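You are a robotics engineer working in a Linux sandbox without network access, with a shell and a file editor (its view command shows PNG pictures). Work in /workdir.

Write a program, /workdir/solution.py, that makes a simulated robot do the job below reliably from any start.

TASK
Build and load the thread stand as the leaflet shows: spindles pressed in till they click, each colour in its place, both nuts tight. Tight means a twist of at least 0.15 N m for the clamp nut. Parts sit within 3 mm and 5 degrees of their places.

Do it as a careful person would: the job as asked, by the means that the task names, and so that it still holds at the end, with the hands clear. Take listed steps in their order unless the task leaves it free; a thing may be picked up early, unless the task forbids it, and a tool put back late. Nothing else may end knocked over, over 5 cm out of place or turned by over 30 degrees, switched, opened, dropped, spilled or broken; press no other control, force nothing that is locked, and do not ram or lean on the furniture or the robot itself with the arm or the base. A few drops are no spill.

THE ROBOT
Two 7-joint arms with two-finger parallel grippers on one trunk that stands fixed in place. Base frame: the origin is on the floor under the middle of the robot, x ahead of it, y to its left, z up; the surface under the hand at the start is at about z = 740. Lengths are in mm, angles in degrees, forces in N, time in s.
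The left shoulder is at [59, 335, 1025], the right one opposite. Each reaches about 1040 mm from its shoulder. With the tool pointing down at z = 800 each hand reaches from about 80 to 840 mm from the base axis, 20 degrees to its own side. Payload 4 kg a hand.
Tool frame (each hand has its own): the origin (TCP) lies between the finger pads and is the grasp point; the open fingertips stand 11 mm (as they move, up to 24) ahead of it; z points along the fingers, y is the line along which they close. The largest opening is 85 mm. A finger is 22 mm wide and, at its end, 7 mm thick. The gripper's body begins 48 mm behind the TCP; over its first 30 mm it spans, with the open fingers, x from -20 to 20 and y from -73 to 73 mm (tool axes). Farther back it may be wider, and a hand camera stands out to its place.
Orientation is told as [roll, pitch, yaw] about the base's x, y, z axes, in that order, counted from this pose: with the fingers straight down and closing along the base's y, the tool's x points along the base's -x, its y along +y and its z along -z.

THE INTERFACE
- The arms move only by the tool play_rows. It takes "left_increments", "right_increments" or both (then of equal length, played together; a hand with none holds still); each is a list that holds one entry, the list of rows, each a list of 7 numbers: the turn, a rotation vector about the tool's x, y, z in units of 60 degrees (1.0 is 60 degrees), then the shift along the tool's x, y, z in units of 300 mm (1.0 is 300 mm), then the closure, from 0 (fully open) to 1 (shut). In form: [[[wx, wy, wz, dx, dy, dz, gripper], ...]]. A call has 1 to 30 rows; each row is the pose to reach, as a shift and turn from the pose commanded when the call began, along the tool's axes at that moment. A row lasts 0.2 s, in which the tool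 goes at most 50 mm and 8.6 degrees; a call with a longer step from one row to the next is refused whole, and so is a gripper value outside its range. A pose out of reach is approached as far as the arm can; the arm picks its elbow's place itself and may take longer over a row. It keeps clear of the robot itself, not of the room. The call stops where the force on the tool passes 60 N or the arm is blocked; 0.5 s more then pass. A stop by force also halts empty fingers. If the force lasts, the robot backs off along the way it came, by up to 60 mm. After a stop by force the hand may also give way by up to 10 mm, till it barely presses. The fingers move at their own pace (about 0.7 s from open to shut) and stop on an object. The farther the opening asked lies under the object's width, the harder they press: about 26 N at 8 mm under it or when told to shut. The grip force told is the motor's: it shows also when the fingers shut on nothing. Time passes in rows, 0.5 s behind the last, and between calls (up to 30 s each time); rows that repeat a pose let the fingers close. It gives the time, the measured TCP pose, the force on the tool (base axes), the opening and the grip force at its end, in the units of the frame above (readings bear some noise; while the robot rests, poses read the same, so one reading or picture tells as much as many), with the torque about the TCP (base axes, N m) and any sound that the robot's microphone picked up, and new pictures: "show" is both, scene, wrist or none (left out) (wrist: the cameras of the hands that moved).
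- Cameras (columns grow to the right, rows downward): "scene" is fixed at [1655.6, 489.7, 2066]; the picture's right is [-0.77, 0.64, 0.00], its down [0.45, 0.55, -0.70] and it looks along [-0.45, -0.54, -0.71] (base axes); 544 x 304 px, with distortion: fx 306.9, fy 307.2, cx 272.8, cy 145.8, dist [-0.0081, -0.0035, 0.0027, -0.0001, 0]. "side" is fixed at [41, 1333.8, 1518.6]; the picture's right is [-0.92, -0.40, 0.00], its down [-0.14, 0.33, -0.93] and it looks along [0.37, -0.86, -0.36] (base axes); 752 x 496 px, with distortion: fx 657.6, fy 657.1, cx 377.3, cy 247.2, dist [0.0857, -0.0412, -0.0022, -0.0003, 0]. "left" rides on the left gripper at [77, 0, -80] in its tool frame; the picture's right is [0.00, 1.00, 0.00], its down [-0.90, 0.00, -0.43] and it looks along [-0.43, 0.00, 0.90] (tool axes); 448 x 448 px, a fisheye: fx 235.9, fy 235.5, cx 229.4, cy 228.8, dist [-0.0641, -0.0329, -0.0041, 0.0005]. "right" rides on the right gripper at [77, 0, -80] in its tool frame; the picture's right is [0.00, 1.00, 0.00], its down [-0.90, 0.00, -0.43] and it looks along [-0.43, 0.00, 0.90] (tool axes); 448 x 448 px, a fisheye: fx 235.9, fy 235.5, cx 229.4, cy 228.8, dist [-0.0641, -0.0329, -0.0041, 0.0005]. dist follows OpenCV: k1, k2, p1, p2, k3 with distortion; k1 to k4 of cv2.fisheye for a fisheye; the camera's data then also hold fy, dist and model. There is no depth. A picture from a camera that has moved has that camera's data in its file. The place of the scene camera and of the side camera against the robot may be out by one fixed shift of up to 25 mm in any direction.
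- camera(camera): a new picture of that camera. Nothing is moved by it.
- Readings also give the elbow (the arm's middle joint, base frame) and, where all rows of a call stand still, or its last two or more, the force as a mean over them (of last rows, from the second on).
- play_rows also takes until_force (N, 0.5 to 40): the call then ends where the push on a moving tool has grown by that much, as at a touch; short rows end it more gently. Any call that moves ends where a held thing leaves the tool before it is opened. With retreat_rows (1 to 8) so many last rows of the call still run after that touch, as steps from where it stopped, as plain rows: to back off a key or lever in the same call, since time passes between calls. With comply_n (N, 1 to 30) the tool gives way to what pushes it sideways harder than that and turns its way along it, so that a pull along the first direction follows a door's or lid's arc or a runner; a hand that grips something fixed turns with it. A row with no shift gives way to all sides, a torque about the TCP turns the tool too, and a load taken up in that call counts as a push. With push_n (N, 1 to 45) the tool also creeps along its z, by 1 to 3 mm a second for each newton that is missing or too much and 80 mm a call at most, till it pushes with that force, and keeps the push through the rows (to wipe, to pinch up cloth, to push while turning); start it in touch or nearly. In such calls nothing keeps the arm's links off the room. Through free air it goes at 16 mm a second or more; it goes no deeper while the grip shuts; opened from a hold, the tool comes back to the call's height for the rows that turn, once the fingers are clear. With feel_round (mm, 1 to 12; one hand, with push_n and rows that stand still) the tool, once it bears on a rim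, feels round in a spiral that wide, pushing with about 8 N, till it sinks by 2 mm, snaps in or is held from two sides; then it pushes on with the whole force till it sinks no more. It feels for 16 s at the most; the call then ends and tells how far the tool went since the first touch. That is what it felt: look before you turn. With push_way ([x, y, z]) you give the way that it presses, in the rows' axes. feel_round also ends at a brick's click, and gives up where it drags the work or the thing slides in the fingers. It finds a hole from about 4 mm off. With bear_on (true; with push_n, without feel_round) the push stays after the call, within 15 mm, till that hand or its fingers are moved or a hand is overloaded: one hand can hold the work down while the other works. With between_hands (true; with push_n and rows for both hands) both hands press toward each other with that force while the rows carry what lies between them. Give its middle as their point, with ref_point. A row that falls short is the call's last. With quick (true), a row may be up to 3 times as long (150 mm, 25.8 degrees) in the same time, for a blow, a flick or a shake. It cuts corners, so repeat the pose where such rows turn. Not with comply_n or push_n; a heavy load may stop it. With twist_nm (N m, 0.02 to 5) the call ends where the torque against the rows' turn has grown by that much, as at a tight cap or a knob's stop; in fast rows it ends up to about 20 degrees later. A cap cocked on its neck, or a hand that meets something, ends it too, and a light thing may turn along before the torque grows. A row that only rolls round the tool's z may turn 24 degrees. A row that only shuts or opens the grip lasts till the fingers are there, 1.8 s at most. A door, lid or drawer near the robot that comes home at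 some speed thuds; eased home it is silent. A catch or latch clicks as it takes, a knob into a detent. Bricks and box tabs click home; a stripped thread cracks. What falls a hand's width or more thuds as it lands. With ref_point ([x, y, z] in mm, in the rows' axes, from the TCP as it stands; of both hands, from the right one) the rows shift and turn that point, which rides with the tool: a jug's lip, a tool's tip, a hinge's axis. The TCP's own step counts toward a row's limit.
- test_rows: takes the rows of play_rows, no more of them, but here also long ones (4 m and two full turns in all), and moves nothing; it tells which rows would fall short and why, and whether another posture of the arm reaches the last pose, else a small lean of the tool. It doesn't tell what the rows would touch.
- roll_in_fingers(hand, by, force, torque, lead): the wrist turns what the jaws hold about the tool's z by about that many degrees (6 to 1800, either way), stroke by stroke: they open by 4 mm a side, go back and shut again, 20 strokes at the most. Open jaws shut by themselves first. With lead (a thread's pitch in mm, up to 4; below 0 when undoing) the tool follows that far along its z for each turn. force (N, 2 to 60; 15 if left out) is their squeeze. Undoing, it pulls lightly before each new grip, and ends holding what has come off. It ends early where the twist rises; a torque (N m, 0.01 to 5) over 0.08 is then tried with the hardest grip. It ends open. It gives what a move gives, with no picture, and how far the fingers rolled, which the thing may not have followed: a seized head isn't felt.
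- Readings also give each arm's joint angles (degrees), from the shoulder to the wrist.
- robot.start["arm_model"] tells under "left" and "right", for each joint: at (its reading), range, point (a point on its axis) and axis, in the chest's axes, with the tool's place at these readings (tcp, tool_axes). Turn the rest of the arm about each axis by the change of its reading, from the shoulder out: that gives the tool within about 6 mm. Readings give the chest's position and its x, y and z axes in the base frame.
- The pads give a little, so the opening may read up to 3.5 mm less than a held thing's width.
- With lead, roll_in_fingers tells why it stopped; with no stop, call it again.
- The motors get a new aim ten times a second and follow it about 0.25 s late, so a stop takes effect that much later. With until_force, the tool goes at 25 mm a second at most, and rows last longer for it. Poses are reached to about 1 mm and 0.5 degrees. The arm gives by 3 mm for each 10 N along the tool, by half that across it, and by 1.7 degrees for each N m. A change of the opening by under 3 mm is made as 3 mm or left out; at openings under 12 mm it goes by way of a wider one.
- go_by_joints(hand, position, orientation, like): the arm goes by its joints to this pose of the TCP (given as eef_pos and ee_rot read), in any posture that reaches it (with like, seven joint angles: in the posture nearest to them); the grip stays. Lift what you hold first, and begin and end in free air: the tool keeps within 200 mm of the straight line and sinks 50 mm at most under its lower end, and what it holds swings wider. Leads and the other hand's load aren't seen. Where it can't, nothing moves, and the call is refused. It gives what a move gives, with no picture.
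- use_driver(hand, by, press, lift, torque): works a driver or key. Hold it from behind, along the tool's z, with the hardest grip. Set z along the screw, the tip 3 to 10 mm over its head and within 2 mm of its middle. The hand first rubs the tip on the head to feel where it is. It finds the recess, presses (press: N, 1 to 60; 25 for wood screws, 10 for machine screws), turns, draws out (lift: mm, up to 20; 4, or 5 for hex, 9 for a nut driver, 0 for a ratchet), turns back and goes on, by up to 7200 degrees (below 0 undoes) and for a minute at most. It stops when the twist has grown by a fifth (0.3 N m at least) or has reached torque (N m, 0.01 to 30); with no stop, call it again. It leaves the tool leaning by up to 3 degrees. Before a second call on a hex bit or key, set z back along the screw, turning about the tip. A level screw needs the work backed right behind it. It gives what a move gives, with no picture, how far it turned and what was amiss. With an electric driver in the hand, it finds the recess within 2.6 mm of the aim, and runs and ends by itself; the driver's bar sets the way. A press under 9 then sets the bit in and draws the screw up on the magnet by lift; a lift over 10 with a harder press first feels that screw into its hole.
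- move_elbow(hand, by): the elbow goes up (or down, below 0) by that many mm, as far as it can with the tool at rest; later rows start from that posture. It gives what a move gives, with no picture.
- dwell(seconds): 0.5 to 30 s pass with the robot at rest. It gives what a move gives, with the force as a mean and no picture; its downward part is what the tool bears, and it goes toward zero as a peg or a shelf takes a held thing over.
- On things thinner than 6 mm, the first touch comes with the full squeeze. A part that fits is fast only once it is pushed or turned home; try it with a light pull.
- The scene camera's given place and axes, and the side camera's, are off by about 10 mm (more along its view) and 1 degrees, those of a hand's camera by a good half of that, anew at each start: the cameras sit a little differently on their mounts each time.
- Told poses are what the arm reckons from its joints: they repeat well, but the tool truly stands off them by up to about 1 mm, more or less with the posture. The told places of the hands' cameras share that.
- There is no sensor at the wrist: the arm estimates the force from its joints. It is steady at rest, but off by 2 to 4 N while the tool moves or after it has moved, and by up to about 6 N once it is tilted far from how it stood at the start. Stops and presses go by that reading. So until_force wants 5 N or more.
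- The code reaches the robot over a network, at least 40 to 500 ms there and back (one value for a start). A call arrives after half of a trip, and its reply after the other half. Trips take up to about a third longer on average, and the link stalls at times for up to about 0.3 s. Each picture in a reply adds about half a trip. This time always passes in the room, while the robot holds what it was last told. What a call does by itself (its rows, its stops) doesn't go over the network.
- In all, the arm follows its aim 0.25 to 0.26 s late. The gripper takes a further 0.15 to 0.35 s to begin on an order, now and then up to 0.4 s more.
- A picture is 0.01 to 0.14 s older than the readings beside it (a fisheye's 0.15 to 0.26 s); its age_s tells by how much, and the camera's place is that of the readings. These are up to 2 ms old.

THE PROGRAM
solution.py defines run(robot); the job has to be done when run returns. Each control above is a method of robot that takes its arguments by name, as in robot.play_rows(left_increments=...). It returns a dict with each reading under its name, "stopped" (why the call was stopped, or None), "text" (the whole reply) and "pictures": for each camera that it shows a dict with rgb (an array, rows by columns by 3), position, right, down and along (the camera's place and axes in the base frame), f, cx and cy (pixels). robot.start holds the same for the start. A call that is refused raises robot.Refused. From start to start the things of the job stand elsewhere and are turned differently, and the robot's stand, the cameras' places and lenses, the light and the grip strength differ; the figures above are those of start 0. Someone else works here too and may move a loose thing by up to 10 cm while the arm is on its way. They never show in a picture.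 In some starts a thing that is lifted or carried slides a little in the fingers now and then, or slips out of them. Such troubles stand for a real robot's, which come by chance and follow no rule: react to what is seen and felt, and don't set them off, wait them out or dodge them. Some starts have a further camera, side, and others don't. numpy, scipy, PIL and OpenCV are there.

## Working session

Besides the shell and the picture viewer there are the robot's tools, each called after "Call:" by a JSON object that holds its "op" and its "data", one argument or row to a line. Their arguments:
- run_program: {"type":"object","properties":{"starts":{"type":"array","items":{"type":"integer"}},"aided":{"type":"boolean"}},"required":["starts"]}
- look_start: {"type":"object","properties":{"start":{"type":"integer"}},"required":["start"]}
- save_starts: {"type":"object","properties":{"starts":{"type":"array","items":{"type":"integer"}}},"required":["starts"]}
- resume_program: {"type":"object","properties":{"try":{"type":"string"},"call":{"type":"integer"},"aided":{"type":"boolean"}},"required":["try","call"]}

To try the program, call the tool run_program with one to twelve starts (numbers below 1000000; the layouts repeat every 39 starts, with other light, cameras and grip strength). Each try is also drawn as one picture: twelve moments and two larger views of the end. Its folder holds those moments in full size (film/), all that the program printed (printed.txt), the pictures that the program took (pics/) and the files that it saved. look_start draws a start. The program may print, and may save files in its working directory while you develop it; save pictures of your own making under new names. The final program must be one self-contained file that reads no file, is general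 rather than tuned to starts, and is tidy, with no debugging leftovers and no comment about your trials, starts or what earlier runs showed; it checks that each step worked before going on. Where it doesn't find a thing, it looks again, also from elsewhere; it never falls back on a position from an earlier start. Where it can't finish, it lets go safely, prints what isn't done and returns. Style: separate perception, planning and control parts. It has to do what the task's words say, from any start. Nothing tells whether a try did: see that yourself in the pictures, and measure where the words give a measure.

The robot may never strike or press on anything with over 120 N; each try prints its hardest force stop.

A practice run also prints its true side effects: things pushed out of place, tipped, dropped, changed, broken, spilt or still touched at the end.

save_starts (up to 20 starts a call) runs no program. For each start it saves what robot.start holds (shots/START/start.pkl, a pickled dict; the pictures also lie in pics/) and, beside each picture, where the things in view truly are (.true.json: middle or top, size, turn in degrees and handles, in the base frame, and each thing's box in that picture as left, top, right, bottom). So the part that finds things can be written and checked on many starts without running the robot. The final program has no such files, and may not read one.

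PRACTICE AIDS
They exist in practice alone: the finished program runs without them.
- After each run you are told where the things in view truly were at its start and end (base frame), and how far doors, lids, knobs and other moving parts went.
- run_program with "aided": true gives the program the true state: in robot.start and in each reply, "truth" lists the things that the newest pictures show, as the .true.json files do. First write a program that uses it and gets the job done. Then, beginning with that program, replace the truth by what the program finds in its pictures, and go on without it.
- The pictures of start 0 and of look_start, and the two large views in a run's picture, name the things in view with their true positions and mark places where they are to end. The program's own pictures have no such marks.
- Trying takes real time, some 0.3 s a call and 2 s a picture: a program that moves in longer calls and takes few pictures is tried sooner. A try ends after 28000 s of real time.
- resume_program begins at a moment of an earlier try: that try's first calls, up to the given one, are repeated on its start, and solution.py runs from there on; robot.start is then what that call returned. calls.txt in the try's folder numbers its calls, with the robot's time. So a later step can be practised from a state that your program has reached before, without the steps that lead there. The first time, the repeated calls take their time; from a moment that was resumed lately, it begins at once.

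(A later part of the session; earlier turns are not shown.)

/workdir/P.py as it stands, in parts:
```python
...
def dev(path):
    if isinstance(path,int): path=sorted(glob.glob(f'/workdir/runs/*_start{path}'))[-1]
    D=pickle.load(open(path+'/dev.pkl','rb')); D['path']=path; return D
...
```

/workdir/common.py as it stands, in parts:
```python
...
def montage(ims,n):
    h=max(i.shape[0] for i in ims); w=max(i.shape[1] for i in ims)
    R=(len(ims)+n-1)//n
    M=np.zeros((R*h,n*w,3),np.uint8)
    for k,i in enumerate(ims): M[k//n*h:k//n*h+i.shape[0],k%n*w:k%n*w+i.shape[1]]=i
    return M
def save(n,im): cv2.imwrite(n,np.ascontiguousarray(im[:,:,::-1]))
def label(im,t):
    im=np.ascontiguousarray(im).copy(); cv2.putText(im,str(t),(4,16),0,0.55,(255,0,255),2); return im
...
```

```bash
cd /workdir && cat P.py mk.sh lg.sh t18.py; wc mock.py
```

```text
# offline access to the program's parts
import sys,time
from common import *
exec(''.join(open('/workdir/src/'+f).read() for f in ('a_geometry.py','b_hand.py','b_kit.py','c_sight.py','c_scene.py','d_motion.py','d_grasp.py')))
np.set_printoptions(precision=2,suppress=True,linewidth=200)
def views_of(s):
    d=data(s); bench=d['C']+grid(np.arange(-200,121,20),np.arange(-400,401,20),(-18,))
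    V=[]
    for sh in d['shots']:
        v=View(sh['pic'],sh['hand'],sh['tool'],sh['gap'],np.zeros(6),bench); v.tag=sh['tag']; v.side=sh['hand']; V.append(v)
    return d,V
def draw(view,things,centre=None,r=40,size=240,txt=None):
    c=view.project(things[0].middle if centre is None else centre); k=size/(2*r)
    M=np.array([[k,0,size/2-k*c[0]],[0,k,size/2-k*c[1]]]); im=cv2.warpAffine(view.rgb,M,(size,size),flags=cv2.INTER_CUBIC)
    for t in things:
        p,_,_=outline(t.kind,apply(inverse(t.pose),view.eye),3.0)
        for u in (view.project(apply(t.pose,p))-c)*k+size/2: cv2.circle(im,(int(round(u[0])),int(round(u[1]))),1,(0,255,0),-1)
    return label(im,txt) if txt is not None else im
def calibrated(s):
    d,V=views_of(s); f=f'/workdir/tmp/cal{s}.pkl'
    try: M=pickle.load(open(f,'rb'))
    except OSError:
        M={h:calibrate([v for v in V if v.side==h],pose_of(d['C'])) for h in HANDS}; pickle.dump(M,open(f,'wb'))
    for v in V: v.remount(M[v.side][1])
    return d,V,M
KINDS={k.name:k for k in [*CONES,SPINDLE,NUT,BOBBIN,POST,BAR,BASE,MAT,RACK,HOLDER,LEAFLET,BAR_REST]}
def dev(path):
    if isinstance(path,int): path=sorted(glob.glob(f'/workdir/runs/*_start{path}'))[-1]
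    D=pickle.load(open(path+'/dev.pkl','rb')); D['path']=path; return D
def scene_of(e):
    sc=Scene(); sc.base,sc.bases,sc.mounts=e['base'],e['bases'],e['mounts']; mk=lambda L:[Thing(KINDS[a],p,s) for a,p,s in L]
    sc.fixtures={t.kind:t for t in mk(e['fixtures'])}; sc.loose=mk(e['loose']); sc.built=mk(e['built']); return sc
def view_of(D,n,sc):
    v=D['views'][n]; p=dict(v['pic']); p['rgb']=cv2.imdecode(p['png'],1); w=sc.view(p,v['hand'],v['tool'],v['gap']); w.n=n; w.truth=v['truth']; return w
def models_of(s): st=load(s%39); return [ArmModel(st,h) for h in HANDS]
#!/bin/bash
# mk.sh seeds... : runs the mock on two processors and sums up
cd /workdir; export OMP_NUM_THREADS=1
echo "$@" | tr ' ' '\n' | xargs -P2 -I{} sh -c 'timeout 900 python3 mock.py {} ${TROUBLE:-0} | tail -1 | tr "\n" " "; echo detours $(grep -c detour tmp/m{}/log.txt); grep -E "!!|MOCK|Error" tmp/m{}/log.txt | cut -c8-90 | sed "s/Setback with//; s/hits.*/hits/" | uniq -c | head -${N:-6}'
#!/bin/bash
# lg.sh start from to [width] [run]: the log between two times, shortened
d=$(ls -d /workdir/runs/${5:-*}_start$1 | tail -1)
awk -v a=$2 -v b=$3 '$1>=a && $1<=b' $d/log.txt | sed "s/; the commanded.*//; s/stopped in row/row/; s/(right hand)//; s/(left hand)//; s/the force on the tool changed by as much as was asked/TOUCH/; s/{'until_force'/{uf/; s/ real [0-9]*//; s/\.0\b//g; s/the [a-z]* tool went since the first touch/went/; s/'//g; s/  */ /g; s/> play //; s/hardest press of base, trunk or arm so far/hp/; s/it sank and bears again, or is held from two sides/SANK/" | cut -c1-${4:-170}
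from P import *
# replays rechecks: t18.py start:view ...
ims=[]
for a in sys.argv[1:]:
    s,n=map(int,a.split(':')); D=dev(s); e=[e for e in D['events'] if e['name']=='recheck' and e['views'][0]==n][0]
    sc=scene_of(e); th=sc.loose[e['index']]; v=view_of(D,n,sc); th.views=[view_of(D,k,sc) for k in e['earlier']]
    old=Thing(th.kind,th.pose.copy()); others=sc.solids(without=th); earlier=[w for w in th.views if w.hand==v.hand][:3]
    seen=settled(settled(th,[v]+earlier,others),[v]+earlier,others)
    print(a,th.kind.name,e['earlier'],len(earlier),'support',round(seen.support,2),round(support_in([v],seen,others),2),seen.middle-old.middle,round(seen.tilt),'->',sc.recheck(th,[v]))
    ims+=[draw(v,[old],r=60,size=300,txt=a),draw(v,[seen],old.middle,r=60,size=300)]
    ims+=[draw(earlier[0],[seen],old.middle,r=60,size=300)] if earlier else [ims[-1]*0]
save('v/a.png',montage(ims,6 if len(ims)>9 else 3))
  137   782 11548 mock.py
```

View /workdir/start0/pics/000_scene.png

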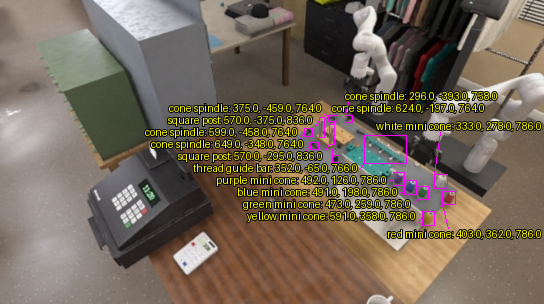

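```bash
cd /workdir && cat mock.py; cat common.py; ls runs | tail -20; ls runs/014_start0 runs/014_start0/film
```

```text
# kinematic mock with a plain renderer: exercises the whole program's logic
import sys,os,time,importlib
from common import *
sys.path.insert(0,'/workdir')
seed=int(sys.argv[1]); trouble=float(sys.argv[2]) if len(sys.argv)>2 else 0
os.makedirs(f'/workdir/tmp/m{seed}',exist_ok=True); os.chdir(f'/workdir/tmp/m{seed}')
import solution as S
from solution import *
del print
rng=np.random.default_rng(seed)
COL={'red':(165,68,66),'yellow':(205,170,40),'blue':(65,85,160),'green':(65,130,65),'purple':(110,70,140),'teal':(60,140,136),'wood':(210,172,118),'grey':(130,130,130),'dark':(38,38,38),'pale':(205,205,205),'paper':(225,225,225),'orange':(230,135,70)}
NAMES={'spindle':'cone spindle','bobbin':'spare bobbin','nut':'clamp nut','guide bar':'thread guide bar','post':'square post'}
class Robot:
    class Refused(Exception): pass
    def __init__(s,n):
        s.start=load(n); s.cam={h:s.start['pictures'][h] for h in HANDS}; s.o={k:v for k,v in s.start.items() if k not in('pictures','arm_model')}; s.o['time']=0
        s.m={h:ArmModel(s.start,h) for h in HANDS}; s.q={h:np.array(s.o[h+'_joint angles']) for h in HANDS}; s.T={h:s.m[h].forward(s.q[h])[0] for h in HANDS}
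        s.gap={h:85. for h in HANDS}; s.held={h:None for h in HANDS}; s.turns={}; s.rays={}
        bar=[t for t in truth(n) if 'bar' in t['name']][0]; C=np.array(bar['centre'])+[153,0,4]; C[2]=770; s.B=pose_of(C); at=lambda x,y,z: pose_of((C[0]+x,C[1]+y,z))
        s.fix=[Thing(BASE,s.B),Thing(MAT,at(48,0,740)),Thing(RACK,at(-49,-265,752)),Thing(HOLDER,at(65,-270,752)),Thing(LEAFLET,at(229,215,752)),Thing(BAR_REST,at(-153,0,762)@turn(UP,90))]
        s.things=[Thing(POST,at(65,-270+y,752)) for y in(-40,40)]+[Thing(BAR,at(-153,0,762)@turn(UP,90))]
        K={k.name:k for k in [*CONES,SPINDLE,NUT,BOBBIN]}
        if n in DS and seed<39: s.things+=[Thing(K[a],p) for a,p,_ in pickle.load(open(f'/workdir/tmp/found{n}.pkl','rb')) if a in K]
        else:
            for t in truth(n) if seed<39 else []:
                k=K.get({v:a for a,v in NAMES.items()}.get(t['name'],t['name'].replace('mini ','')))
                if k:
                    u=Thing(k,resting(k,t['tilt'],t['yaw']-90 if k is SPINDLE else 90)); u.pose=shifted(u.pose,t['centre']-u.middle); s.things.append(u)
            for k,side in [(c,1) for c in CONES]+[(BOBBIN,1)]+[(SPINDLE,-1)]*6+[(NUT,-1)]*2:
                if sum(t.kind is k for t in s.things)>=sum(q.kind is k for q in STEPS): continue
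                while True:
                    p=C+(rng.uniform(-190,170),side*rng.uniform(130,400),0); tilt=rng.choice([106]*6+[39]) if k is SPINDLE else k.tilts[1]*(rng.random()<0.15)
                    t=Thing(k,shifted(resting(k,tilt,rng.uniform(0,360),752),p*(1,1,0)))
                    if s.terrain().height(apply(t.pose,k.skin),16).max()<753: s.things.append(t); break
        s.mount={h:np.r_[rng.normal(0,4,3),rng.normal(0,.4,3)] for h in HANDS}
    def solids(s,wo=None): return [Scene.TABLE_TOP]+[q for t in s.fix+s.things if t is not wo for q in t.solids]
    def terrain(s,wo=None): return Terrain(s.solids(wo))
    def out(s,h,stopped=None,text=''):
        T=s.T[h]; s.o[h+'_eef_pos']=T[:3,3].copy(); s.o[h+'_ee_rot']=Rotation.from_matrix(T[:3,:3]@TOOL_DOWN).as_euler('xyz',degrees=True); s.o[h+'_joint angles']=s.q[h]; s.o[h+'_finger_gap']=round(s.gap[h],1)
        s.o['text']=text+(stopped or ''); s.o['stopped']=stopped; return dict(s.o)
    def place_of(s,t,tol):
        for st in STEPS:
            P=s.B@st.place
            if st.kind is t.kind and norm((t.like(P)-P)[:2,3])<tol and t.like(P)[2,3]<P[2,3]+70 and t.like(P)[2,3]>P[2,3]-8: return P
    def floor(s,t,ter,tol=1.6):
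        P=s.place_of(t,tol)
        if P is not None: return t.like(P)[2,3]-P[2,3]-(6 if t.kind is NUT and s.turns.get(t,0)<2100 else 0)
        if t.kind is POST and t.tilt<5 and min(norm((t.pose[:3,3]-apply(s.fix[3].pose,p))[:2]) for p in HOLDER_PLACES)<2: return t.pose[2,3]-752
        if t.kind is BAR and t.pose[2,3]<790: return t.pose[2,3]-762
        return ter.room(t.pose[None],[(t.kind.skin,0,0)])[0]
    def goto(s,h,T):
        s.T[h]=T; s.q[h]=s.m[h].settle(s.q[h],T,2)
        if s.held[h]: s.held[h][0].pose=T@s.held[h][1]
    def fall(s,t,scatter=0):
        P=s.place_of(t,1.6)
        if P is not None and not scatter: t.pose=shifted(t.pose,-s.floor(t,None)*UP); return
        if not scatter and t.kind in(POST,BAR): t.pose=shifted(t.pose,-s.floor(t,s.terrain(t))*UP); return
        k=t.kind; tilt=t.tilt if not(k.reversible and t.tilt>90) else 180-t.tilt; az=angle_about(UP,X,t.pose[:3,2]); ter=s.terrain(t); m=t.middle
        tilt=rng.choice([106] if k is SPINDLE else k.tilts) if scatter else (0 if tilt<60 else 90) if k.reversible else min(k.tilts,key=lambda a:abs(a-tilt))
        for i in range(500):
            t.pose=shifted(resting(k,tilt,rng.uniform(0,360) if scatter else az,0),(m+rng.normal(0,scatter*(1+i/100),3))*(1,1,0)); g=ter.height(apply(t.pose,k.skin),2*bool(scatter))
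            if not scatter or np.ptp(g)<1 and g.max() in(752,770): break
        t.pose=shifted(t.pose,g.max()*UP)
    def play_rows(s,until_force=None,push_n=None,push_way=None,feel_round=None,**kw):
        h='left' if 'left_increments' in kw else 'right'; T0=s.T[h]; rows=kw[h+'_increments'][0]; assert 1<=len(rows)<=30; s.o['time']+=0.8; want=85*(1-rows[-1][6]); text=''
        t=s.held[h][0] if s.held[h] else None; ter=s.terrain(t)
        if t and want>s.gap[h]: s.held[h]=None; s.fall(t); t=None
        if not t:
            if want<s.gap[h]:
                for u in s.things:
                    p=apply(inverse(T0)@u.pose,skin_of(u.kind.solids,2)); tip=fingertip(u.kind.grips[0].width); c=(abs(p[:,0])<11)&(abs(p[:,1])<s.gap[h]/2)&(p[:,2]<tip)&(p[:,2]>tip-37)
                    if c.any() and want<4:
                        H=inverse(T0)@u.pose; H[1,3]-=(p[c,1].max()+p[c,1].min())/2; s.held[h]=(u,H); want=min((g.width for g in u.kind.grips),key=lambda w:abs(w-np.ptp(p[c,1]))); t=u; ter=s.terrain(u); break
            s.gap[h]=want
        if push_n:
            s.o['time']+=1.2; P=s.place_of(t,4.5 if feel_round else 1.6) if t else None
            if P is not None:
                s.goto(h,shifted(T0,(P-t.like(P))[:3,3]*(1,1,0))); s.goto(h,shifted(s.T[h],-s.floor(t,ter)*UP)); text='heard: snap' if t.kind is SPINDLE else ''
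            return s.out(h,None,text)
        for r in rows:
            T=nudged(T0,np.r_[np.array(r[3:6])*300,np.array(r[:3])*60]); d=inverse(s.T[h])@T; v=turn_vector(d)
            assert norm(d[:3,3])<=50 and (norm(v)<=8.6 or norm(v[:2])<0.1 and norm(v)<24),(d,v)
            s.goto(h,T); s.o['time']+=0.2
            if s.m[h].spare(s.q[h])<0: S.log('MOCK joint limit',s.q[h].round())
            if t:
                f=s.floor(t,ter)
                if f<0 and until_force: s.goto(h,shifted(T,-f*UP)); return s.out(h,'the force on the tool changed')
                if f<-2.5 and norm(d[:2,3])>1 and d[2,3]>0: S.log('MOCK carried thing hits',round(f,1))
                if not until_force and len(rows)>4 and rng.random()<trouble*0.01:
                    s.held[h]=None; s.gap[h]=0; s.fall(t,30); S.log('MOCK dropped',t.middle.round(),round(t.tilt)); return s.out(h,'the held thing left the tool')
            f=ter.room(T[None],[(p,0,0) for p,_,_ in hand_shape(round(s.gap[h]))])[0]
            if f<-1 and (norm(d[:2,3])>6 or f>-8 or t): S.log('MOCK hand hits',round(f,1))
        if not t and len(rows)>6 and rng.random()<trouble*0.1:
            u=min(s.things,key=lambda u:norm(u.middle-s.T[h][:3,3]))
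            if s.place_of(u,3) is None and u.kind not in(POST,BAR): s.fall(u,45); S.log('MOCK moved',u.kind.name,u.middle.round(),round(u.tilt))
        return s.out(h)
    def roll_in_fingers(s,hand,by,lead=0,torque=None):
        t=min(s.things,key=lambda u:norm(u.middle-s.T[hand][:3,3])); s.held[hand]=None; s.gap[hand]=38; n=min(1000,2170-s.turns.get(t,0)); s.turns[t]=s.turns.get(t,0)+n; s.o['time']+=60
        t.pose=shifted(t.pose,-n/360*UP); s.goto(hand,shifted(s.T[hand],-n/360*lead*UP)); return s.out(hand,'the twist at the wrist rose' if n<1000 else None,f'fingers rolled: {n}\n')
    def go_by_joints(s,hand,position,orientation,like):
        s.q[hand]=np.array(like); s.goto(hand,s.m[hand].forward(s.q[hand])[0]); S.log('MOCK go_by_joints'); return s.out(hand)
    def camera(s,camera):
        c=dict(s.cam[camera]); T=s.T[camera]; told=T@pose_of(LENS_IN_TOOL,np.array([[0,1,0],[-.9026,0,-.4305],[-.4305,0,.9026]]).T); P=nudged(told,s.mount[camera])
        if camera not in s.rays:
            o=(grid(np.arange(448),np.arange(448))[:,::-1]-(c['cx'],c['cy']))/(c['f'],c['fy']); a=np.linspace(0,1.25,200); th=np.interp(norm(o),a*np.polyval(np.r_[c['dist'][::-1],1],a*a),a)
            s.rays[camera]=np.c_[unit(o)*np.sin(th)[:,None],np.cos(th)]
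        W=s.rays[camera]@P[:3,:3].T; e=P[:3,3]; Z=np.where(W[:,2]<-.01,(740-e[2])/W[:,2],1e5); I=np.tile(np.array(COL['wood'],float),(len(W),1))
        L=[(q,COL['dark']) for q in [q.moved(T) for q in finger_ends(s.gap[camera])+finger_links(s.gap[camera])+[PALM]]]
        for t in s.fix+s.things:
            L+=[(q.moved(t.pose),COL[t.kind.look]) for q in t.kind.solids]+[(Solid(t.pose@q.pose,q.half+(0,0,.3),q.radii),(15,15,15)) for q in t.kind.openings]
            L+=[(q.moved(t.pose),COL[l]) for q,l in zip(t.kind.extras,{BASE:('paper','orange','pale'),LEAFLET:('paper',)}.get(t.kind,()))]
        for q,col in L:
            d=q.pose[:3,3]-e; r=norm(q.half)/norm(d); i=np.flatnonzero(W@unit(d)>np.sqrt(1-r*r)) if r<1 else np.arange(len(W))
            parts=[q] if not q.radii or q.radii[0]==q.radii[1] else [Solid(q.pose@pose_of((0,0,q.half[2]*(2*k-4)/5)),np.array([rr,rr,q.half[2]/5]),(rr,rr)) for k in range(5) for rr in [q.radii[0]+(q.radii[1]-q.radii[0])*(k+.5)/5]]
            for p in parts:
                z=p.entry(e,W[i]); k=(z<Z[i])&(z>0); j=i[k]; Z[j]=z[k]; loc=apply(inverse(p.pose),e+W[j]*z[k,None]); top=abs(abs(loc[:,2])-p.half[2])<0.01
                I[j]=np.array(col)*np.where(top&(len(parts)==1),1,.8)[:,None]
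        im=cv2.GaussianBlur(I.reshape(448,448,3),(0,0),.7)+rng.normal(0,1.5,(448,448,3)); s.o['time']+=.3
        c.update(rgb=np.clip(im,0,255).astype(np.uint8),position=told[:3,3],right=told[:3,0],down=told[:3,1],along=told[:3,2])
        return {'pictures':{camera:c},'truth':[dict(name=NAMES.get(t.kind.name,t.kind.name.replace('cone','mini cone')),centre=t.middle.round(1).tolist(),tilt=round(t.tilt)) for t in s.things]}
r=Robot(seed%39); t=time.time()
if os.environ.get('ORACLE'):
    class V: n=0
    def pic(self,arm): v=V(); v.tool=arm.measured; v.hand=arm.hand; return v
    def fb(self,v): self.base=r.B; return True
    def cal(self,h,v): self.bases[h]=r.B; return True
    def ff(self,v): self.fixtures={t.kind:t for t in r.fix}
    def fp(self,v,kinds,c,h):
        for t in r.things:
            if t.kind in kinds and r.place_of(t,2) is None and all(norm(u.middle-t.middle)>8 for u in self.loose): self.loose.append(Thing(t.kind,t.pose.copy(),1))
    def rc(self,th,v):
        t=min(r.things,key=lambda u:norm(u.middle-th.middle)); ok=norm(t.middle-th.middle)<8
        if ok: th.pose=t.pose.copy()
        return ok
    Lookout.picture=pic; Scene.find_base=fb; Scene.calibrate=cal; Scene.find_fixtures=ff; Scene.find_parts=fp; Scene.recheck=rc; Scene.shows_in_place=lambda *a:True; Scene.hold_in=lambda s,v,k,h,*a:h; S._print=lambda *a:None
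S.run(r)
print(seed,'time',round(r.o['time']),'real',round(time.time()-t),'placed',sum(r.place_of(u,2) is not None for u in r.things),'of',len(r.things))
import pickle,cv2,json,glob,numpy as np
def load(s): return pickle.load(open(f'/workdir/shots/{s}/start.pkl','rb'))
def truth(s):
    T={}
    for f in glob.glob(f'/workdir/shots/{s}/pics/*.true.json'):
        for t in json.load(open(f))['things']:
            T[(t['name'],tuple(t['centre']))]=t
    return list(T.values())
def project(cam,P):
    P=np.asarray(P,float); d=P-np.asarray(cam['position'])
    x=d@np.asarray(cam['right']); y=d@np.asarray(cam['down']); z=d@np.asarray(cam['along'])
    k=np.asarray(cam['dist'])
    if cam['model']=='fisheye':
        r=np.hypot(x,y)+1e-9; th=np.arctan2(r,z); t2=th*th
        td=th*(1+t2*(k[0]+t2*(k[1]+t2*(k[2]+t2*k[3]))))
        u=td*x/r; v=td*y/r
        u=np.where(th>1.2,1e3,u)
    else:
        a=x/z;b=y/z;r2=a*a+b*b; g=1+r2*(k[0]+r2*(k[1]+r2*k[4]))
        u=a*g+2*k[2]*a*b+k[3]*(r2+2*a*a); v=b*g+k[2]*(r2+2*b*b)+2*k[3]*a*b
    return np.stack([u*cam['f']+cam['cx'],v*cam['fy']+cam['cy']],-1)
def ortho(cam,x0,x1,y0,y1,z,res=1.0):
    xs=np.arange(x1,x0,-res); ys=np.arange(y1,y0,-res)
    X,Y=np.meshgrid(xs,ys,indexing='ij')
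    uv=project(cam,np.stack([X,Y,np.full_like(X,z)],-1)).astype(np.float32)
    return cv2.remap(np.ascontiguousarray(cam['rgb']),uv[...,0],uv[...,1],cv2.INTER_CUBIC)
def montage(ims,n):
    h=max(i.shape[0] for i in ims); w=max(i.shape[1] for i in ims)
    R=(len(ims)+n-1)//n
    M=np.zeros((R*h,n*w,3),np.uint8)
    for k,i in enumerate(ims): M[k//n*h:k//n*h+i.shape[0],k%n*w:k%n*w+i.shape[1]]=i
    return M
def save(n,im): cv2.imwrite(n,np.ascontiguousarray(im[:,:,::-1]))
def label(im,t):
    im=np.ascontiguousarray(im).copy(); cv2.putText(im,str(t),(4,16),0,0.55,(255,0,255),2); return im
DS=[3,5,6,9,12,13,19,20,21,31,33,23]
def data(s): return pickle.load(open(glob.glob(f'/workdir/runs/*_start{s}/data.pkl')[0],'rb'))
013_start21
013_start23
013_start3
013_start31
013_start33
013_start5
013_start6
013_start9
014_start0
014_start12
014_start13
014_start17
014_start2
014_start20
014_start21
014_start3
014_start31
014_start5
014_start6
014_start9
runs/014_start0:
calls.txt
dev.pkl
film
film.png
log.txt
pics
printed.txt
solution.py

runs/014_start0/film:
00_0s.png
01_42s.png
02_95s.png
03_133s.png
04_196s.png
05_281s.png
06_391s.png
07_548s.png
08_749s.png
09_886s.png
10_1073s.png
11_1321s.png
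```

```bash
cd /workdir && ./lg.sh 0 0 330 200 014
```

```text
 3.9 l 16 [329.9,479.5,1100.6] [0,-0,90] F [-1,1,0] gap 85.3 
 6.3 r 9 [574.2,-54.2,1051.7] [-0,0,-45] F [-0,0,-2] gap 85.3 
 6.3 base [498.9,-64.2,769.7]
 9.4 r 10 [667.6,-331.3,981.7] [0,0,-60] F [-0,1,-2] gap 85.3 
 11.7 r 8 [648.9,-538.6,981.8] [0,0,-75] F [1,-1,-0] gap 85.3 
 14.1 r 8 [459.9,-599,981.8] [0,0,-105] F [-1,1,-2] gap 85.3 
 16.4 r 8 [275,-519.3,982] [-0,-0,-135] F [-0,1,-1] gap 85.3 
 18.7 r 8 [459.2,-438.7,982.3] [-0,0,-105] F [1,1,-1] gap 85.3 
 20.8 r 7 [328.5,-322,981.2] [0,0,-90] F [0,0,-1] gap 85.3 
 22.9 r 7 [329.2,-479.7,1099.7] [0,-0,-90] F [0,1,-2] gap 85.3 
 26.1 l 13 [648.8,210,982] [0,-0,75] F [0,1,1] gap 85.3 
 28.5 l 8 [609.2,410.1,982.2] [-0,-0,105] F [0,0,-0] gap 85.3 
 30.6 l 7 [459.2,470,982.1] [0,-0,105] F [1,-0,-2] gap 85.3 
 32.5 l 6 [329.3,412.6,981.4] [-0,0,90] F [-1,2,-1] gap 85.3 
 34.5 l 7 [479.1,312.6,982.2] [0,-0,90] F [-3,2,-2] gap 85.3 
 36.7 l 7 [366.9,183.1,982.8] [-0,0,60] F [0,2,0] gap 85.3 
 36.7 fixtures [(base, [0,0,0], 0.4, 0), (mat, [50.7,7.5,-29.8], -0, 0.4), (rack, [-47.5,-259.5,-18.1], -0, 0.51), (post holder, [65.9,-263.9,-17.8], 0.4, 0.47), (leaflet, [231.2,217.7,-17.6], -0.6, 0
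 41.6 l 10 [564.9,-25.7,969.4] [0,0,30] F [-2,2,-0] gap 85.3 
 43.9 l 8 [577.9,68.9,889.3] [-15,27,41] F [-1,2,-0] gap 85.3 
 47.6 l 15 [437.7,-35.1,915] [-21,-13,108] F [1,1,-1] gap 85.3 
 50.8 l 12 [424.6,-44.5,899.8] [0,0,165] F [-0,1,0] gap 85.3 
 50.8 calibrate left ([505.1,-65.4,770], -0.15, [-1.1,1.1,0.2,-0.5,0.1,-0.5])
 55.6 l 17 [329.6,480,1099.7] [0,0,90] F [0,1,-0] gap 85.3 
 59.5 r 15 [581.2,-64.9,969.6] [0,0,0] F [-1,1,0] gap 85.3 
 62.8 r 13 [556,-240.6,931.2] [14,28,-57] F [-1,2,-1] gap 85.3 
 66.3 r 14 [452.9,-85.7,919.3] [18,-16,-107] F [-0,-1,-2] gap 85.3 
 69.5 r 12 [430.4,-85.4,900.7] [-0,0,-165] F [-0,1,-1] gap 85.3 
 69.5 calibrate right ([506.3,-63.5,769.4], 0.06, [6.3,-0.5,-1.9,-0.9,-0.2,0.3])
 69.5 fixtures [(base, [0,0,0], -0, 0), (mat, [46.9,0.8,-29.8], 0.2, 0.58), (rack, [-48.3,-264.6,-18], 0.1, 0.8), (post holder, [65.8,-269.5,-18.1], -0.1, 0.61), (leaflet, [228.3,214,-17.4], 0.1, 0.58
 69.5 search [516,-64,770] (260, 590) 20 views 12s
 69.5 found guide bar [352,-64,768] 0.64 true-seen [-0,-0.7,-2.1] tilt 0/0
 69.5 found red cone [403,361,786] 0.71 true-seen [-0.5,0.6,0.1] tilt 0/0
 69.5 found yellow cone [591,357,786] 0.72 true-seen [-0.1,0.7,0] tilt 0/0
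 69.5 found blue cone [491,200,786] 0.49 true-seen [-0.1,-1.8,0.1] tilt 0/0
 69.5 found green cone [473,259,786] 0.59 true-seen [-0.5,0.5,0.1] tilt 0/0
 69.5 found purple cone [493,126,786] 0.63 true-seen [-0.6,-0.3,0] tilt 0/0
 69.5 found white cone [333,278,786] 0.84 true-seen [0,0.3,0.1] tilt 0/0
 69.5 found spindle [377,-458,764] 0.92 true-seen [-1.8,-0.6,-0.3] tilt 106/106
 69.5 found spindle [601,-457,764] 0.91 true-seen [-1.7,-1,-0.3] tilt 106/106
 69.5 found spindle [298,-392,758] 0.88 true-seen [-1.5,-1.2,0.3] tilt 90/90
 69.5 found spindle [650,-348,764] 0.82 true-seen [-1.5,-0.5,-0.3] tilt 106/106
 69.5 found spindle [346,-249,764] 0.81 true-seen [-1.2,-0.7,-0.3] tilt 106/106
 69.5 found spindle [625,-196,764] 0.71 true-seen [-1.3,-0.5,-0.3] tilt 106/106
 69.5 found nut [536,-252,758] 0.86 no truth
 69.5 found nut [524,-413,758] 0.84 no truth
 69.5 found bobbin [308,127,758] 0.79 true-seen [-0.1,0.4,0.1] tilt 0/0
 69.5 PLAN spindle 1 right direct cost 5.9 from [377,-458,764] tilt 106 tool 36 70 hold [19.3,0,28.5] w 12.9 26.9 26.9 3.5s
 89.5 r 16 [392.9,-490.2,844.1] [0,-36,118] F [-0,2,-3] gap 85.3 
 89.5 recheck True view 21 0.55 moved [-0.1,-0.1,-0] true-seen [-1.6,-0.4,-0.3] tilt 106/106
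 91.5 r 1 [393,-490.3,844.4] [0,-36,118] F [-0,2,-3] gap 26.9 
 92.5 r 2 [392.9,-489.4,808.1] [0,-36,118] F [-2,2,-2] gap 26.9 
 94.8 r 9 {uf: 10} [383.6,-471.6,780.3] [0,-36,118] F [-0,1,-1] gap 26.9 
 96 r 1 [383.7,-471.7,780.4] [0,-36,118] F [-1,1,-1] gap 12.9 
 102.8 r 30 [506.4,-101,843.5] [72,42,-37] F [-0,1,-2] gap 12.9 
 105.6 r 11 [536.7,-8.1,816.4] [0,70,-120] F [0,2,-2] gap 12.9 
 105.6 hold view 22 change [0,0,0] 0 true-seen [1.5,0.1,1.5] tilt 0/0
 107.3 r 7 {uf: 10} [535.9,-8.7,807.7] [0,70,-120] F [-1,1,-2] gap 12.9 ["row 5 : TOUCH
 107.3 height 9.9
 112 r 6 {push_n: 25, feel_round: 6} [533.7,-10.4,795.6] [0,73,-119] F [-0,3,-4] gap 12.9 [went: [-2, -1.7, -12], heard: snap, row 6 : SANK
 113.4 r 1 [533.7,-10.4,795.6] [0,73,-119] F [-0,2,-3] gap 26.9 
 114.9 r 4 [517.9,-39.3,841] [0,73,-119] F [-0,3,-3] gap 26.9 
 116.5 r 1 [518,-39.3,841] [0,73,-119] F [-0,3,-3] gap 85.3 
 116.5 in place True view 23 true-seen [-1.3,-1.5,1.1] tilt 0/0
 116.5 PLAN spindle 2 left direct cost 6.3 from [346,-249,764] tilt 106 tool 36 70 hold [19.3,0,28.5] w 12.9 26.9 26.9 1.3s
 124.6 r 30 [435,-233.8,970.9] [-114,-85,-162] F [-0,2,-3] gap 85.3 
 131.2 r 30 [346.9,-440.1,1075.8] [-4,17,-113] F [0,0,-2] gap 85.3 
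 132.9 r 6 [329.7,-479.7,1099.8] [-0,-0,-90] F [0,0,-1] gap 85.3 
 139.8 l 30 [332,-217.2,842.8] [-0,-36,-64] F [-2,0,2] gap 85.3 
 140.5 l 1 [332.2,-217.2,843.1] [-0,-36,-64] F [-2,0,2] gap 85.3 
 140.5 recheck True view 24 0.84 moved [-2.1,-0.2,0] true-seen [0.9,-0.5,-0.3] tilt 106/106
 142.4 l 1 [332.2,-217.1,843.1] [-0,-36,-64] F [-2,0,2] gap 26.5 
 143.4 l 2 [329.2,-218.1,808.2] [0,-36,-64] F [0,2,0] gap 26.5 
 145.7 l 9 {uf: 10} [337.9,-236.2,779.8] [0,-36,-64] F [-3,2,0] gap 26.5 
 146.9 l 1 [337.9,-236.2,779.7] [0,-36,-64] F [-3,2,0] gap 12.9 
 153.7 l 30 [471.7,-120.8,819.8] [-51,18,112] F [1,1,1] gap 12.9 
 157.2 l 15 [527.5,-71.9,817.4] [-0,70,-161] F [0,1,0] gap 12.9 
 157.2 hold view 25 change [0,0,0] 0 true-seen [0.7,0.6,-0.5] tilt 0/0
 159.6 l 7 {uf: 10} [526.7,-72,799.7] [0,70,-160] F [1,0,-0] gap 12.9 ["row 7 : TOUCH
 159.6 height 1.5
 159.6 height 1.5
 161.3 l 6 {push_n: 25} [526.3,-72,796] [0,71,-159] F [-8,7,22] gap 12.9 [heard: snap]
 162.9 l 1 [526.9,-72.6,795.9] [0,71,-159] F [2,1,-0] gap 26.9 
 164.5 l 4 [496.6,-82.5,828.2] [-0,70,-160] F [1,1,-1] gap 26.9 
 165.8 l 1 [497.3,-82.6,828.4] [-0,70,-160] F [0,1,-2] gap 85.3 
 165.8 in place True view 26 true-seen [-0.1,0.5,0.5] tilt 0/0
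 165.8 PLAN spindle 3 right detour to [644,-261,764] tilt 39 cost 8 from [601,-457,764] tilt 106 tool 16 51 hold [20.5,0,27.5] w 12.9 26.9 26.9 2.2s
 174.7 l 29 [336.4,482.2,1093.4] [0,0,90] F [0,1,-3] gap 85.3 
 179.3 r 19 [623.8,-453.8,849.6] [0,-16,-170] F [0,-0,-1] gap 85.3 
 179.3 recheck True view 27 0.93 moved [0.6,-0.7,-0] true-seen [-2.4,-0.2,-0.3] tilt 106/106
 181.5 r 1 [623.9,-453.7,849.9] [0,-16,-170] F [0,-0,-1] gap 27.2 
 182.4 r 2 [624.2,-454.1,814.3] [-0,-16,-170] F [0,-1,-2] gap 27.2 
 184.8 r 9 {uf: 10} [615,-455.5,781.6] [-0,-16,-170] F [-0,0,-1] gap 27.2 
 186 r 1 [615.1,-455.5,781.7] [-0,-16,-169] F [-1,0,-1] gap 12.9 
 192.7 r 30 [644.3,-265.9,830.2] [3,51,123] F [2,-2,1] gap 12.9 
 194.3 r 5 [644.4,-262.3,804.5] [0,51,120] F [1,-1,-1] gap 12.9 
 194.3 hold view 28 change [0,0,0] 0 true-seen [0.3,-1.5,-0.9] tilt 39/39
 196.1 r 4 {uf: 10} [644.4,-262.4,797.2] [0,51,120] F [2,-1,1] gap 12.9 ["row 4 : TOUCH
 196.1 height -0.7
 197.4 r 1 [644.4,-262.4,797.2] [0,51,120] F [2,-0,1] gap 26.9 
 199 r 4 [630.1,-238.9,854] [0,51,120] F [3,-2,0] gap 26.9 
 200.8 r 1 [630.2,-239.1,853.8] [0,51,120] F [2,-2,0] gap 85.3 
 200.8 PLAN spindle 3 right direct cost 0.9 from [650,-272,777] tilt 39 tool 29 10 hold [2.2,0,33.8] w 12.9 26.9 26.9 1.0s
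 206.3 r 18 [661.7,-293.1,856.3] [-0,-29,120] F [-1,1,-3] gap 85.3 
 206.3 recheck False view 30 0.93 moved [0,0,0] true-seen [0.3,-1.5,-0.3] tilt 39/39
 206.3 !! Setback with spindle 3: it is not where it was seen
 210.2 r 15 [555.6,-194,915.4] [-16,0,90] F [-0,0,-2] gap 85.3 
 213.9 r 15 [623,-170,920.3] [16,-4,164] F [0,1,-0] gap 85.3 
 216.1 r 7 [631.3,-316.6,934.8] [-8,-14,151] F [-1,1,-1] gap 85.3 
 216.1 search [650,-272,752] (190, 190) 3 views 1s
 216.1 found spindle [652,-272,777] 0.93 true-seen [-1.8,-0.9,-0.3] tilt 39/39
 216.1 PLAN spindle 3 right direct cost 1.1 from [652,-272,777] tilt 39 tool 29 10 hold [2.2,0,33.8] w 12.9 26.9 26.9 125.5s
 218.3 r 8 [664,-293.9,855.7] [0,-29,120] F [-1,1,-1] gap 85.3 
 218.3 recheck True view 34 0.55 moved [0.1,-0.2,-0] true-seen [-1.8,-0.7,-0.3] tilt 39/39
 220.6 r 1 [663.9,-293.8,855.8] [0,-29,120] F [-1,1,-1] gap 26.5 
 221.8 r 2 [664.6,-293.9,820.8] [0,-29,120] F [0,0,-3] gap 26.5 
 225.4 r 9 {uf: 10} [655.8,-278.6,790.3] [0,-29,120] F [1,2,-2] gap 26.5 
 226.9 r 1 [656,-278.9,790.7] [0,-29,120] F [1,2,-2] gap 12.9 
 231.2 r 17 [544.4,-134.9,822.7] [0,10,160] F [1,-0,-0] gap 12.9 
 231.2 hold view 35 change [0,0,0] 0 true-seen [0.4,-0.3,-1.4] tilt 1/0
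 233.3 r 7 {uf: 10} [544.5,-134.8,815.3] [0,10,160] F [0,-1,-1] gap 12.9 ["row 5 : TOUCH
 233.3 height 12
 238 r 6 {push_n: 25, feel_round: 6} [543,-135.1,804.6] [0,10,160] F [-1,0,-2] gap 12.9 [went: [-1.5, -0.6, -10.5], heard: snap, row 6 : SANK
 239.9 r 1 [543,-135.1,804.6] [0,10,160] F [-0,0,-2] gap 26.5 
 241.6 r 4 [537.4,-133.3,874.2] [0,10,160] F [2,-0,-2] gap 26.5 
 243.3 r 1 [537.6,-133.3,874] [0,10,160] F [2,-0,-1] gap 85.3 
 243.3 in place True view 36 true-seen [-1.4,-1.5,1.1] tilt 0/0
 243.3 PLAN spindle 4 right detour to [711,-244,764] tilt 39 cost 8.2 from [650,-348,764] tilt 106 tool 19 51 hold [-20.5,0,18.5] w 12.9 26.9 26.9 3.5s
 252.4 r 21 [660.9,-333.3,851.6] [10,16,87] F [-0,-1,-0] gap 85.3 
 252.4 recheck True view 37 0.96 moved [-0.1,-0.6,-0.1] true-seen [-1.4,0.2,-0.3] tilt 106/106
 255.2 r 1 [661,-333.3,851.8] [10,16,87] F [-0,-1,-0] gap 27.2 
 256.4 r 2 [661.5,-333.6,816.3] [10,16,87] F [1,-2,0] gap 27.2 
 259 r 9 {uf: 10} [654.4,-342.4,783.1] [10,16,87] F [2,-0,-0] gap 27.2 
 260.5 r 1 [654.6,-342.4,783.6] [10,16,87] F [2,0,0] gap 12.9 
 264.7 r 16 [710.1,-248.4,799.2] [0,-51,80] F [-1,1,-4] gap 12.9 
 264.7 hold view 38 change [0,0,0] 0 true-seen [0.3,0.9,0.1] tilt 39/39
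 266.6 r 4 {uf: 10} [710.3,-248.4,789.7] [0,-51,80] F [-4,-0,4] gap 12.9 
 268.2 r 1 [710.7,-248.2,789.9] [0,-51,80] F [-2,1,-0] gap 12.9 
 268.2 height -1.7
 269.6 r 1 [710.5,-248.4,789.6] [0,-51,80] F [-2,0,-1] gap 26.9 
 271.3 r 4 [704.9,-275.7,846.3] [0,-51,80] F [-1,2,-2] gap 26.9 
 272.8 r 1 [705.3,-275.6,846.6] [0,-51,80] F [-1,2,-2] gap 85.3 
 272.8 PLAN spindle 4 right direct cost 0.9 from [713,-232,777] tilt 39 tool 9 30 hold [-5.7,0,37.3] w 12.9 26.9 26.9 0.8s
 277.5 r 13 [715.3,-219.3,865.8] [0,9,80] F [1,-0,-0] gap 85.3 
 277.5 recheck True view 40 0.99 moved [1.4,1,-0] true-seen [-1.2,-0.6,-0.3] tilt 38/39
 279.9 r 1 [715.3,-219.4,865.8] [0,9,80] F [1,-0,-0] gap 27.2 
 281 r 2 [716.8,-218.9,830.3] [0,9,80] F [0,-0,-1] gap 27.2 
 284.1 r 9 {uf: 10} [715.6,-224.4,795.1] [0,9,80] F [0,0,-2] gap 27.2 
 285.5 r 1 [716.1,-224.7,795.4] [0,9,80] F [0,-1,-2] gap 12.9 
 292.8 r 30 [524.4,-40.7,877.1] [15,-21,-138] F [-1,0,-1] gap 12.9 
 296 r 12 [466.3,14.3,825.8] [-0,-30,-90] F [0,-2,1] gap 12.9 
 296 hold view 41 change [0,0,0] 0 true-seen [-0.2,-1.3,-0.4] tilt 1/0
 299.3 r 7 {uf: 10} [465.6,14.5,808.2] [-0,-30,-90] F [0,-1,1] gap 12.9 ["row 7 : TOUCH
 299.3 height 1.8
 299.3 height 1.8
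 301.3 r 6 {push_n: 25} [465.3,14.5,806.8] [-0,-30,-90] F [-6,-5,24] gap 12.9 [heard: snap]
 303.1 r 1 [465.2,14.4,806.8] [-0,-30,-90] F [1,-1,1] gap 26.9 
 304.9 r 4 [466.3,32.2,858.8] [0,-30,-90] F [0,-1,-0] gap 26.9 
 306.5 r 1 [466.2,31.8,858.8] [-0,-30,-90] F [1,-1,0] gap 85.3 
 306.5 in place True view 42 true-seen [-1.3,-1.4,1.1] tilt 0/0
 306.5 PLAN spindle 5 right detour to [711,-286,764] tilt 39 cost 8.5 from [625,-196,764] tilt 106 tool 19 51 hold [-20.5,0,18.5] w 12.9 26.9 26.9 3.8s
 314.6 r 15 [608.7,-193.2,845.2] [10,16,-158] F [0,-0,-1] gap 85.3 
 314.6 recheck True view 43 0.97 moved [0.3,-0.2,0] true-seen [-1.7,-0.3,-0.3] tilt 106/106
 318.2 r 1 [608.7,-193.1,845.2] [10,16,-158] F [0,-0,-1] gap 26.9 
 319.4 r 2 [608.4,-193.2,813.3] [10,16,-158] F [1,-0,-2] gap 27.2 
 322 r 9 {uf: 10} [620,-195.8,781.2] [10,16,-158] F [-0,-0,-0] gap 26.9 
 323 r 1 [619.7,-195.7,779.4] [10,16,-158] F [-1,0,1] gap 26.9 
 324.8 r 4 [609.2,-193.6,846.9] [10,16,-158] F [-0,0,-2] gap 27.2 
 326.6 r 1 [609.3,-193.6,846.7] [10,16,-158] F [0,0,-1] gap 85.3 
 326.6 !! Setback with spindle 5: the fingers did not get hold of it
```

```bash
cd /workdir && export OMP_NUM_THREADS=1 && cat > t20.py <<'E'
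from P import *
# t20.py start views... : raw views
s=sys.argv[1]; D=dev(int(s) if s.isdigit() else s)
ims=[label(cv2.imdecode(D['views'][int(n)]['pic']['png'],1),n) for n in sys.argv[2:]]
save('v/a.png',montage(ims,min(len(ims),4)))
E
python3 t20.py 0 0 1 4 7 13 22 28 35
```

```text
(no output)
```

View /workdir/v/a.png

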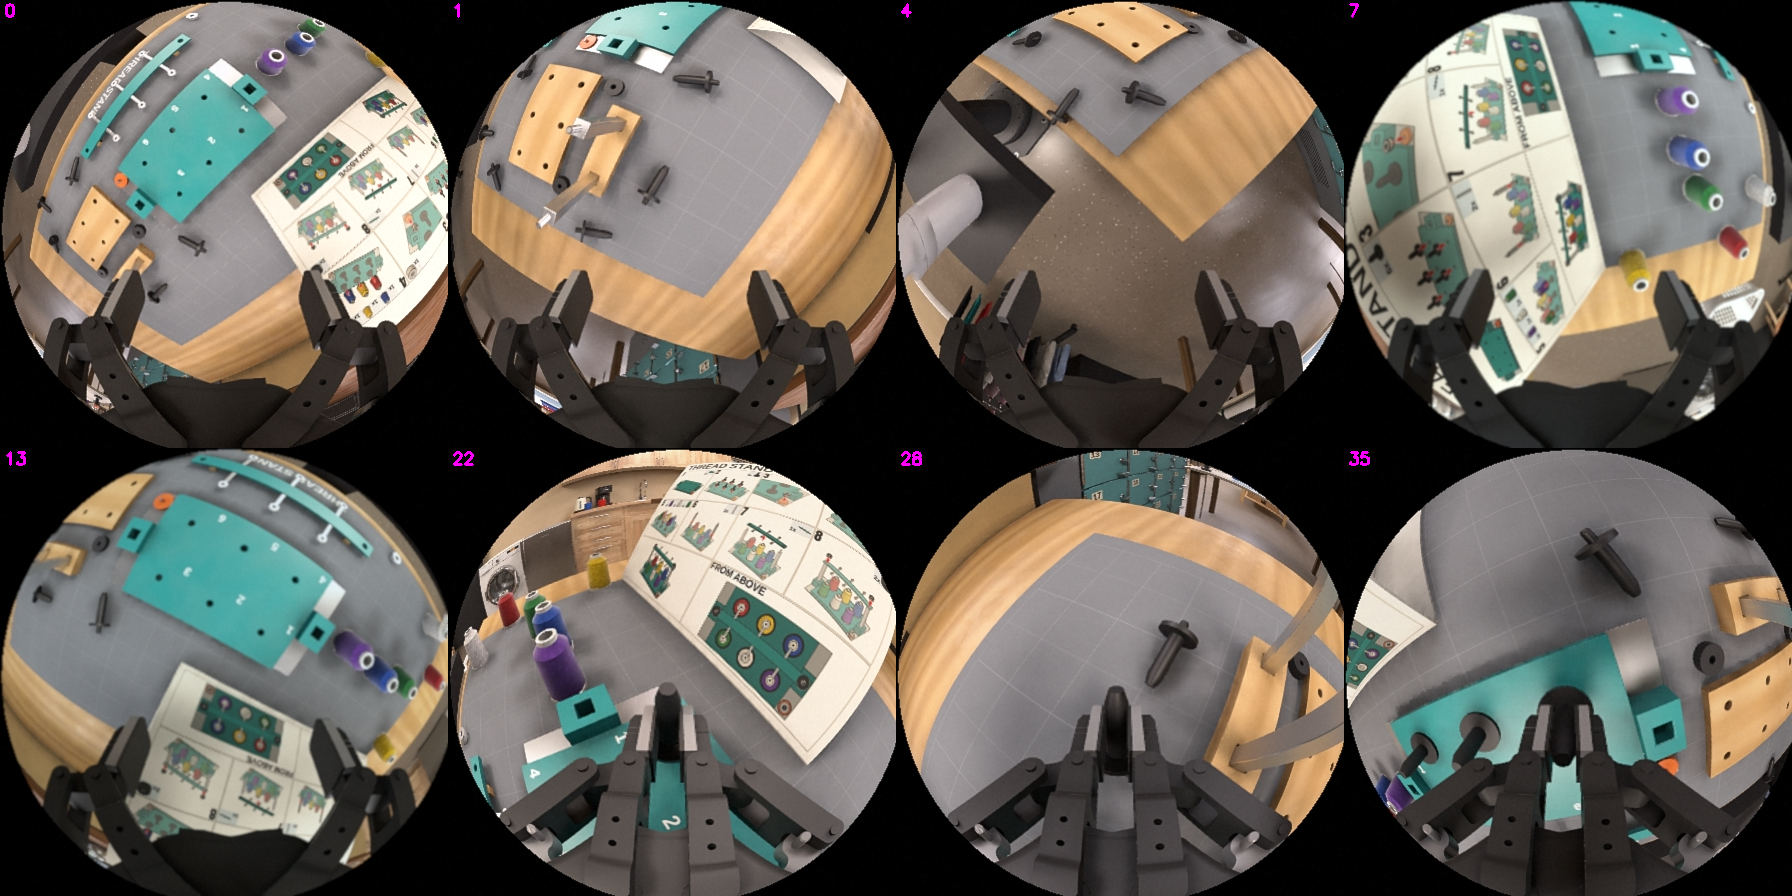

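```bash
cd /workdir && export OMP_NUM_THREADS=1 && cat > t21.py <<'E'
from P import *
ims=[]
for s,n in [(2,0),(2,1),(31,0),(31,1),(13,0),(13,2),(21,0),(21,2)]:
    D=dev(s); ims.append(label(cv2.imdecode(D['views'][n]['pic']['png'],1),f'{s}:{n}'))
save('v/a.png',montage(ims,4))
E
python3 t21.py
```

```text
(no output)
```

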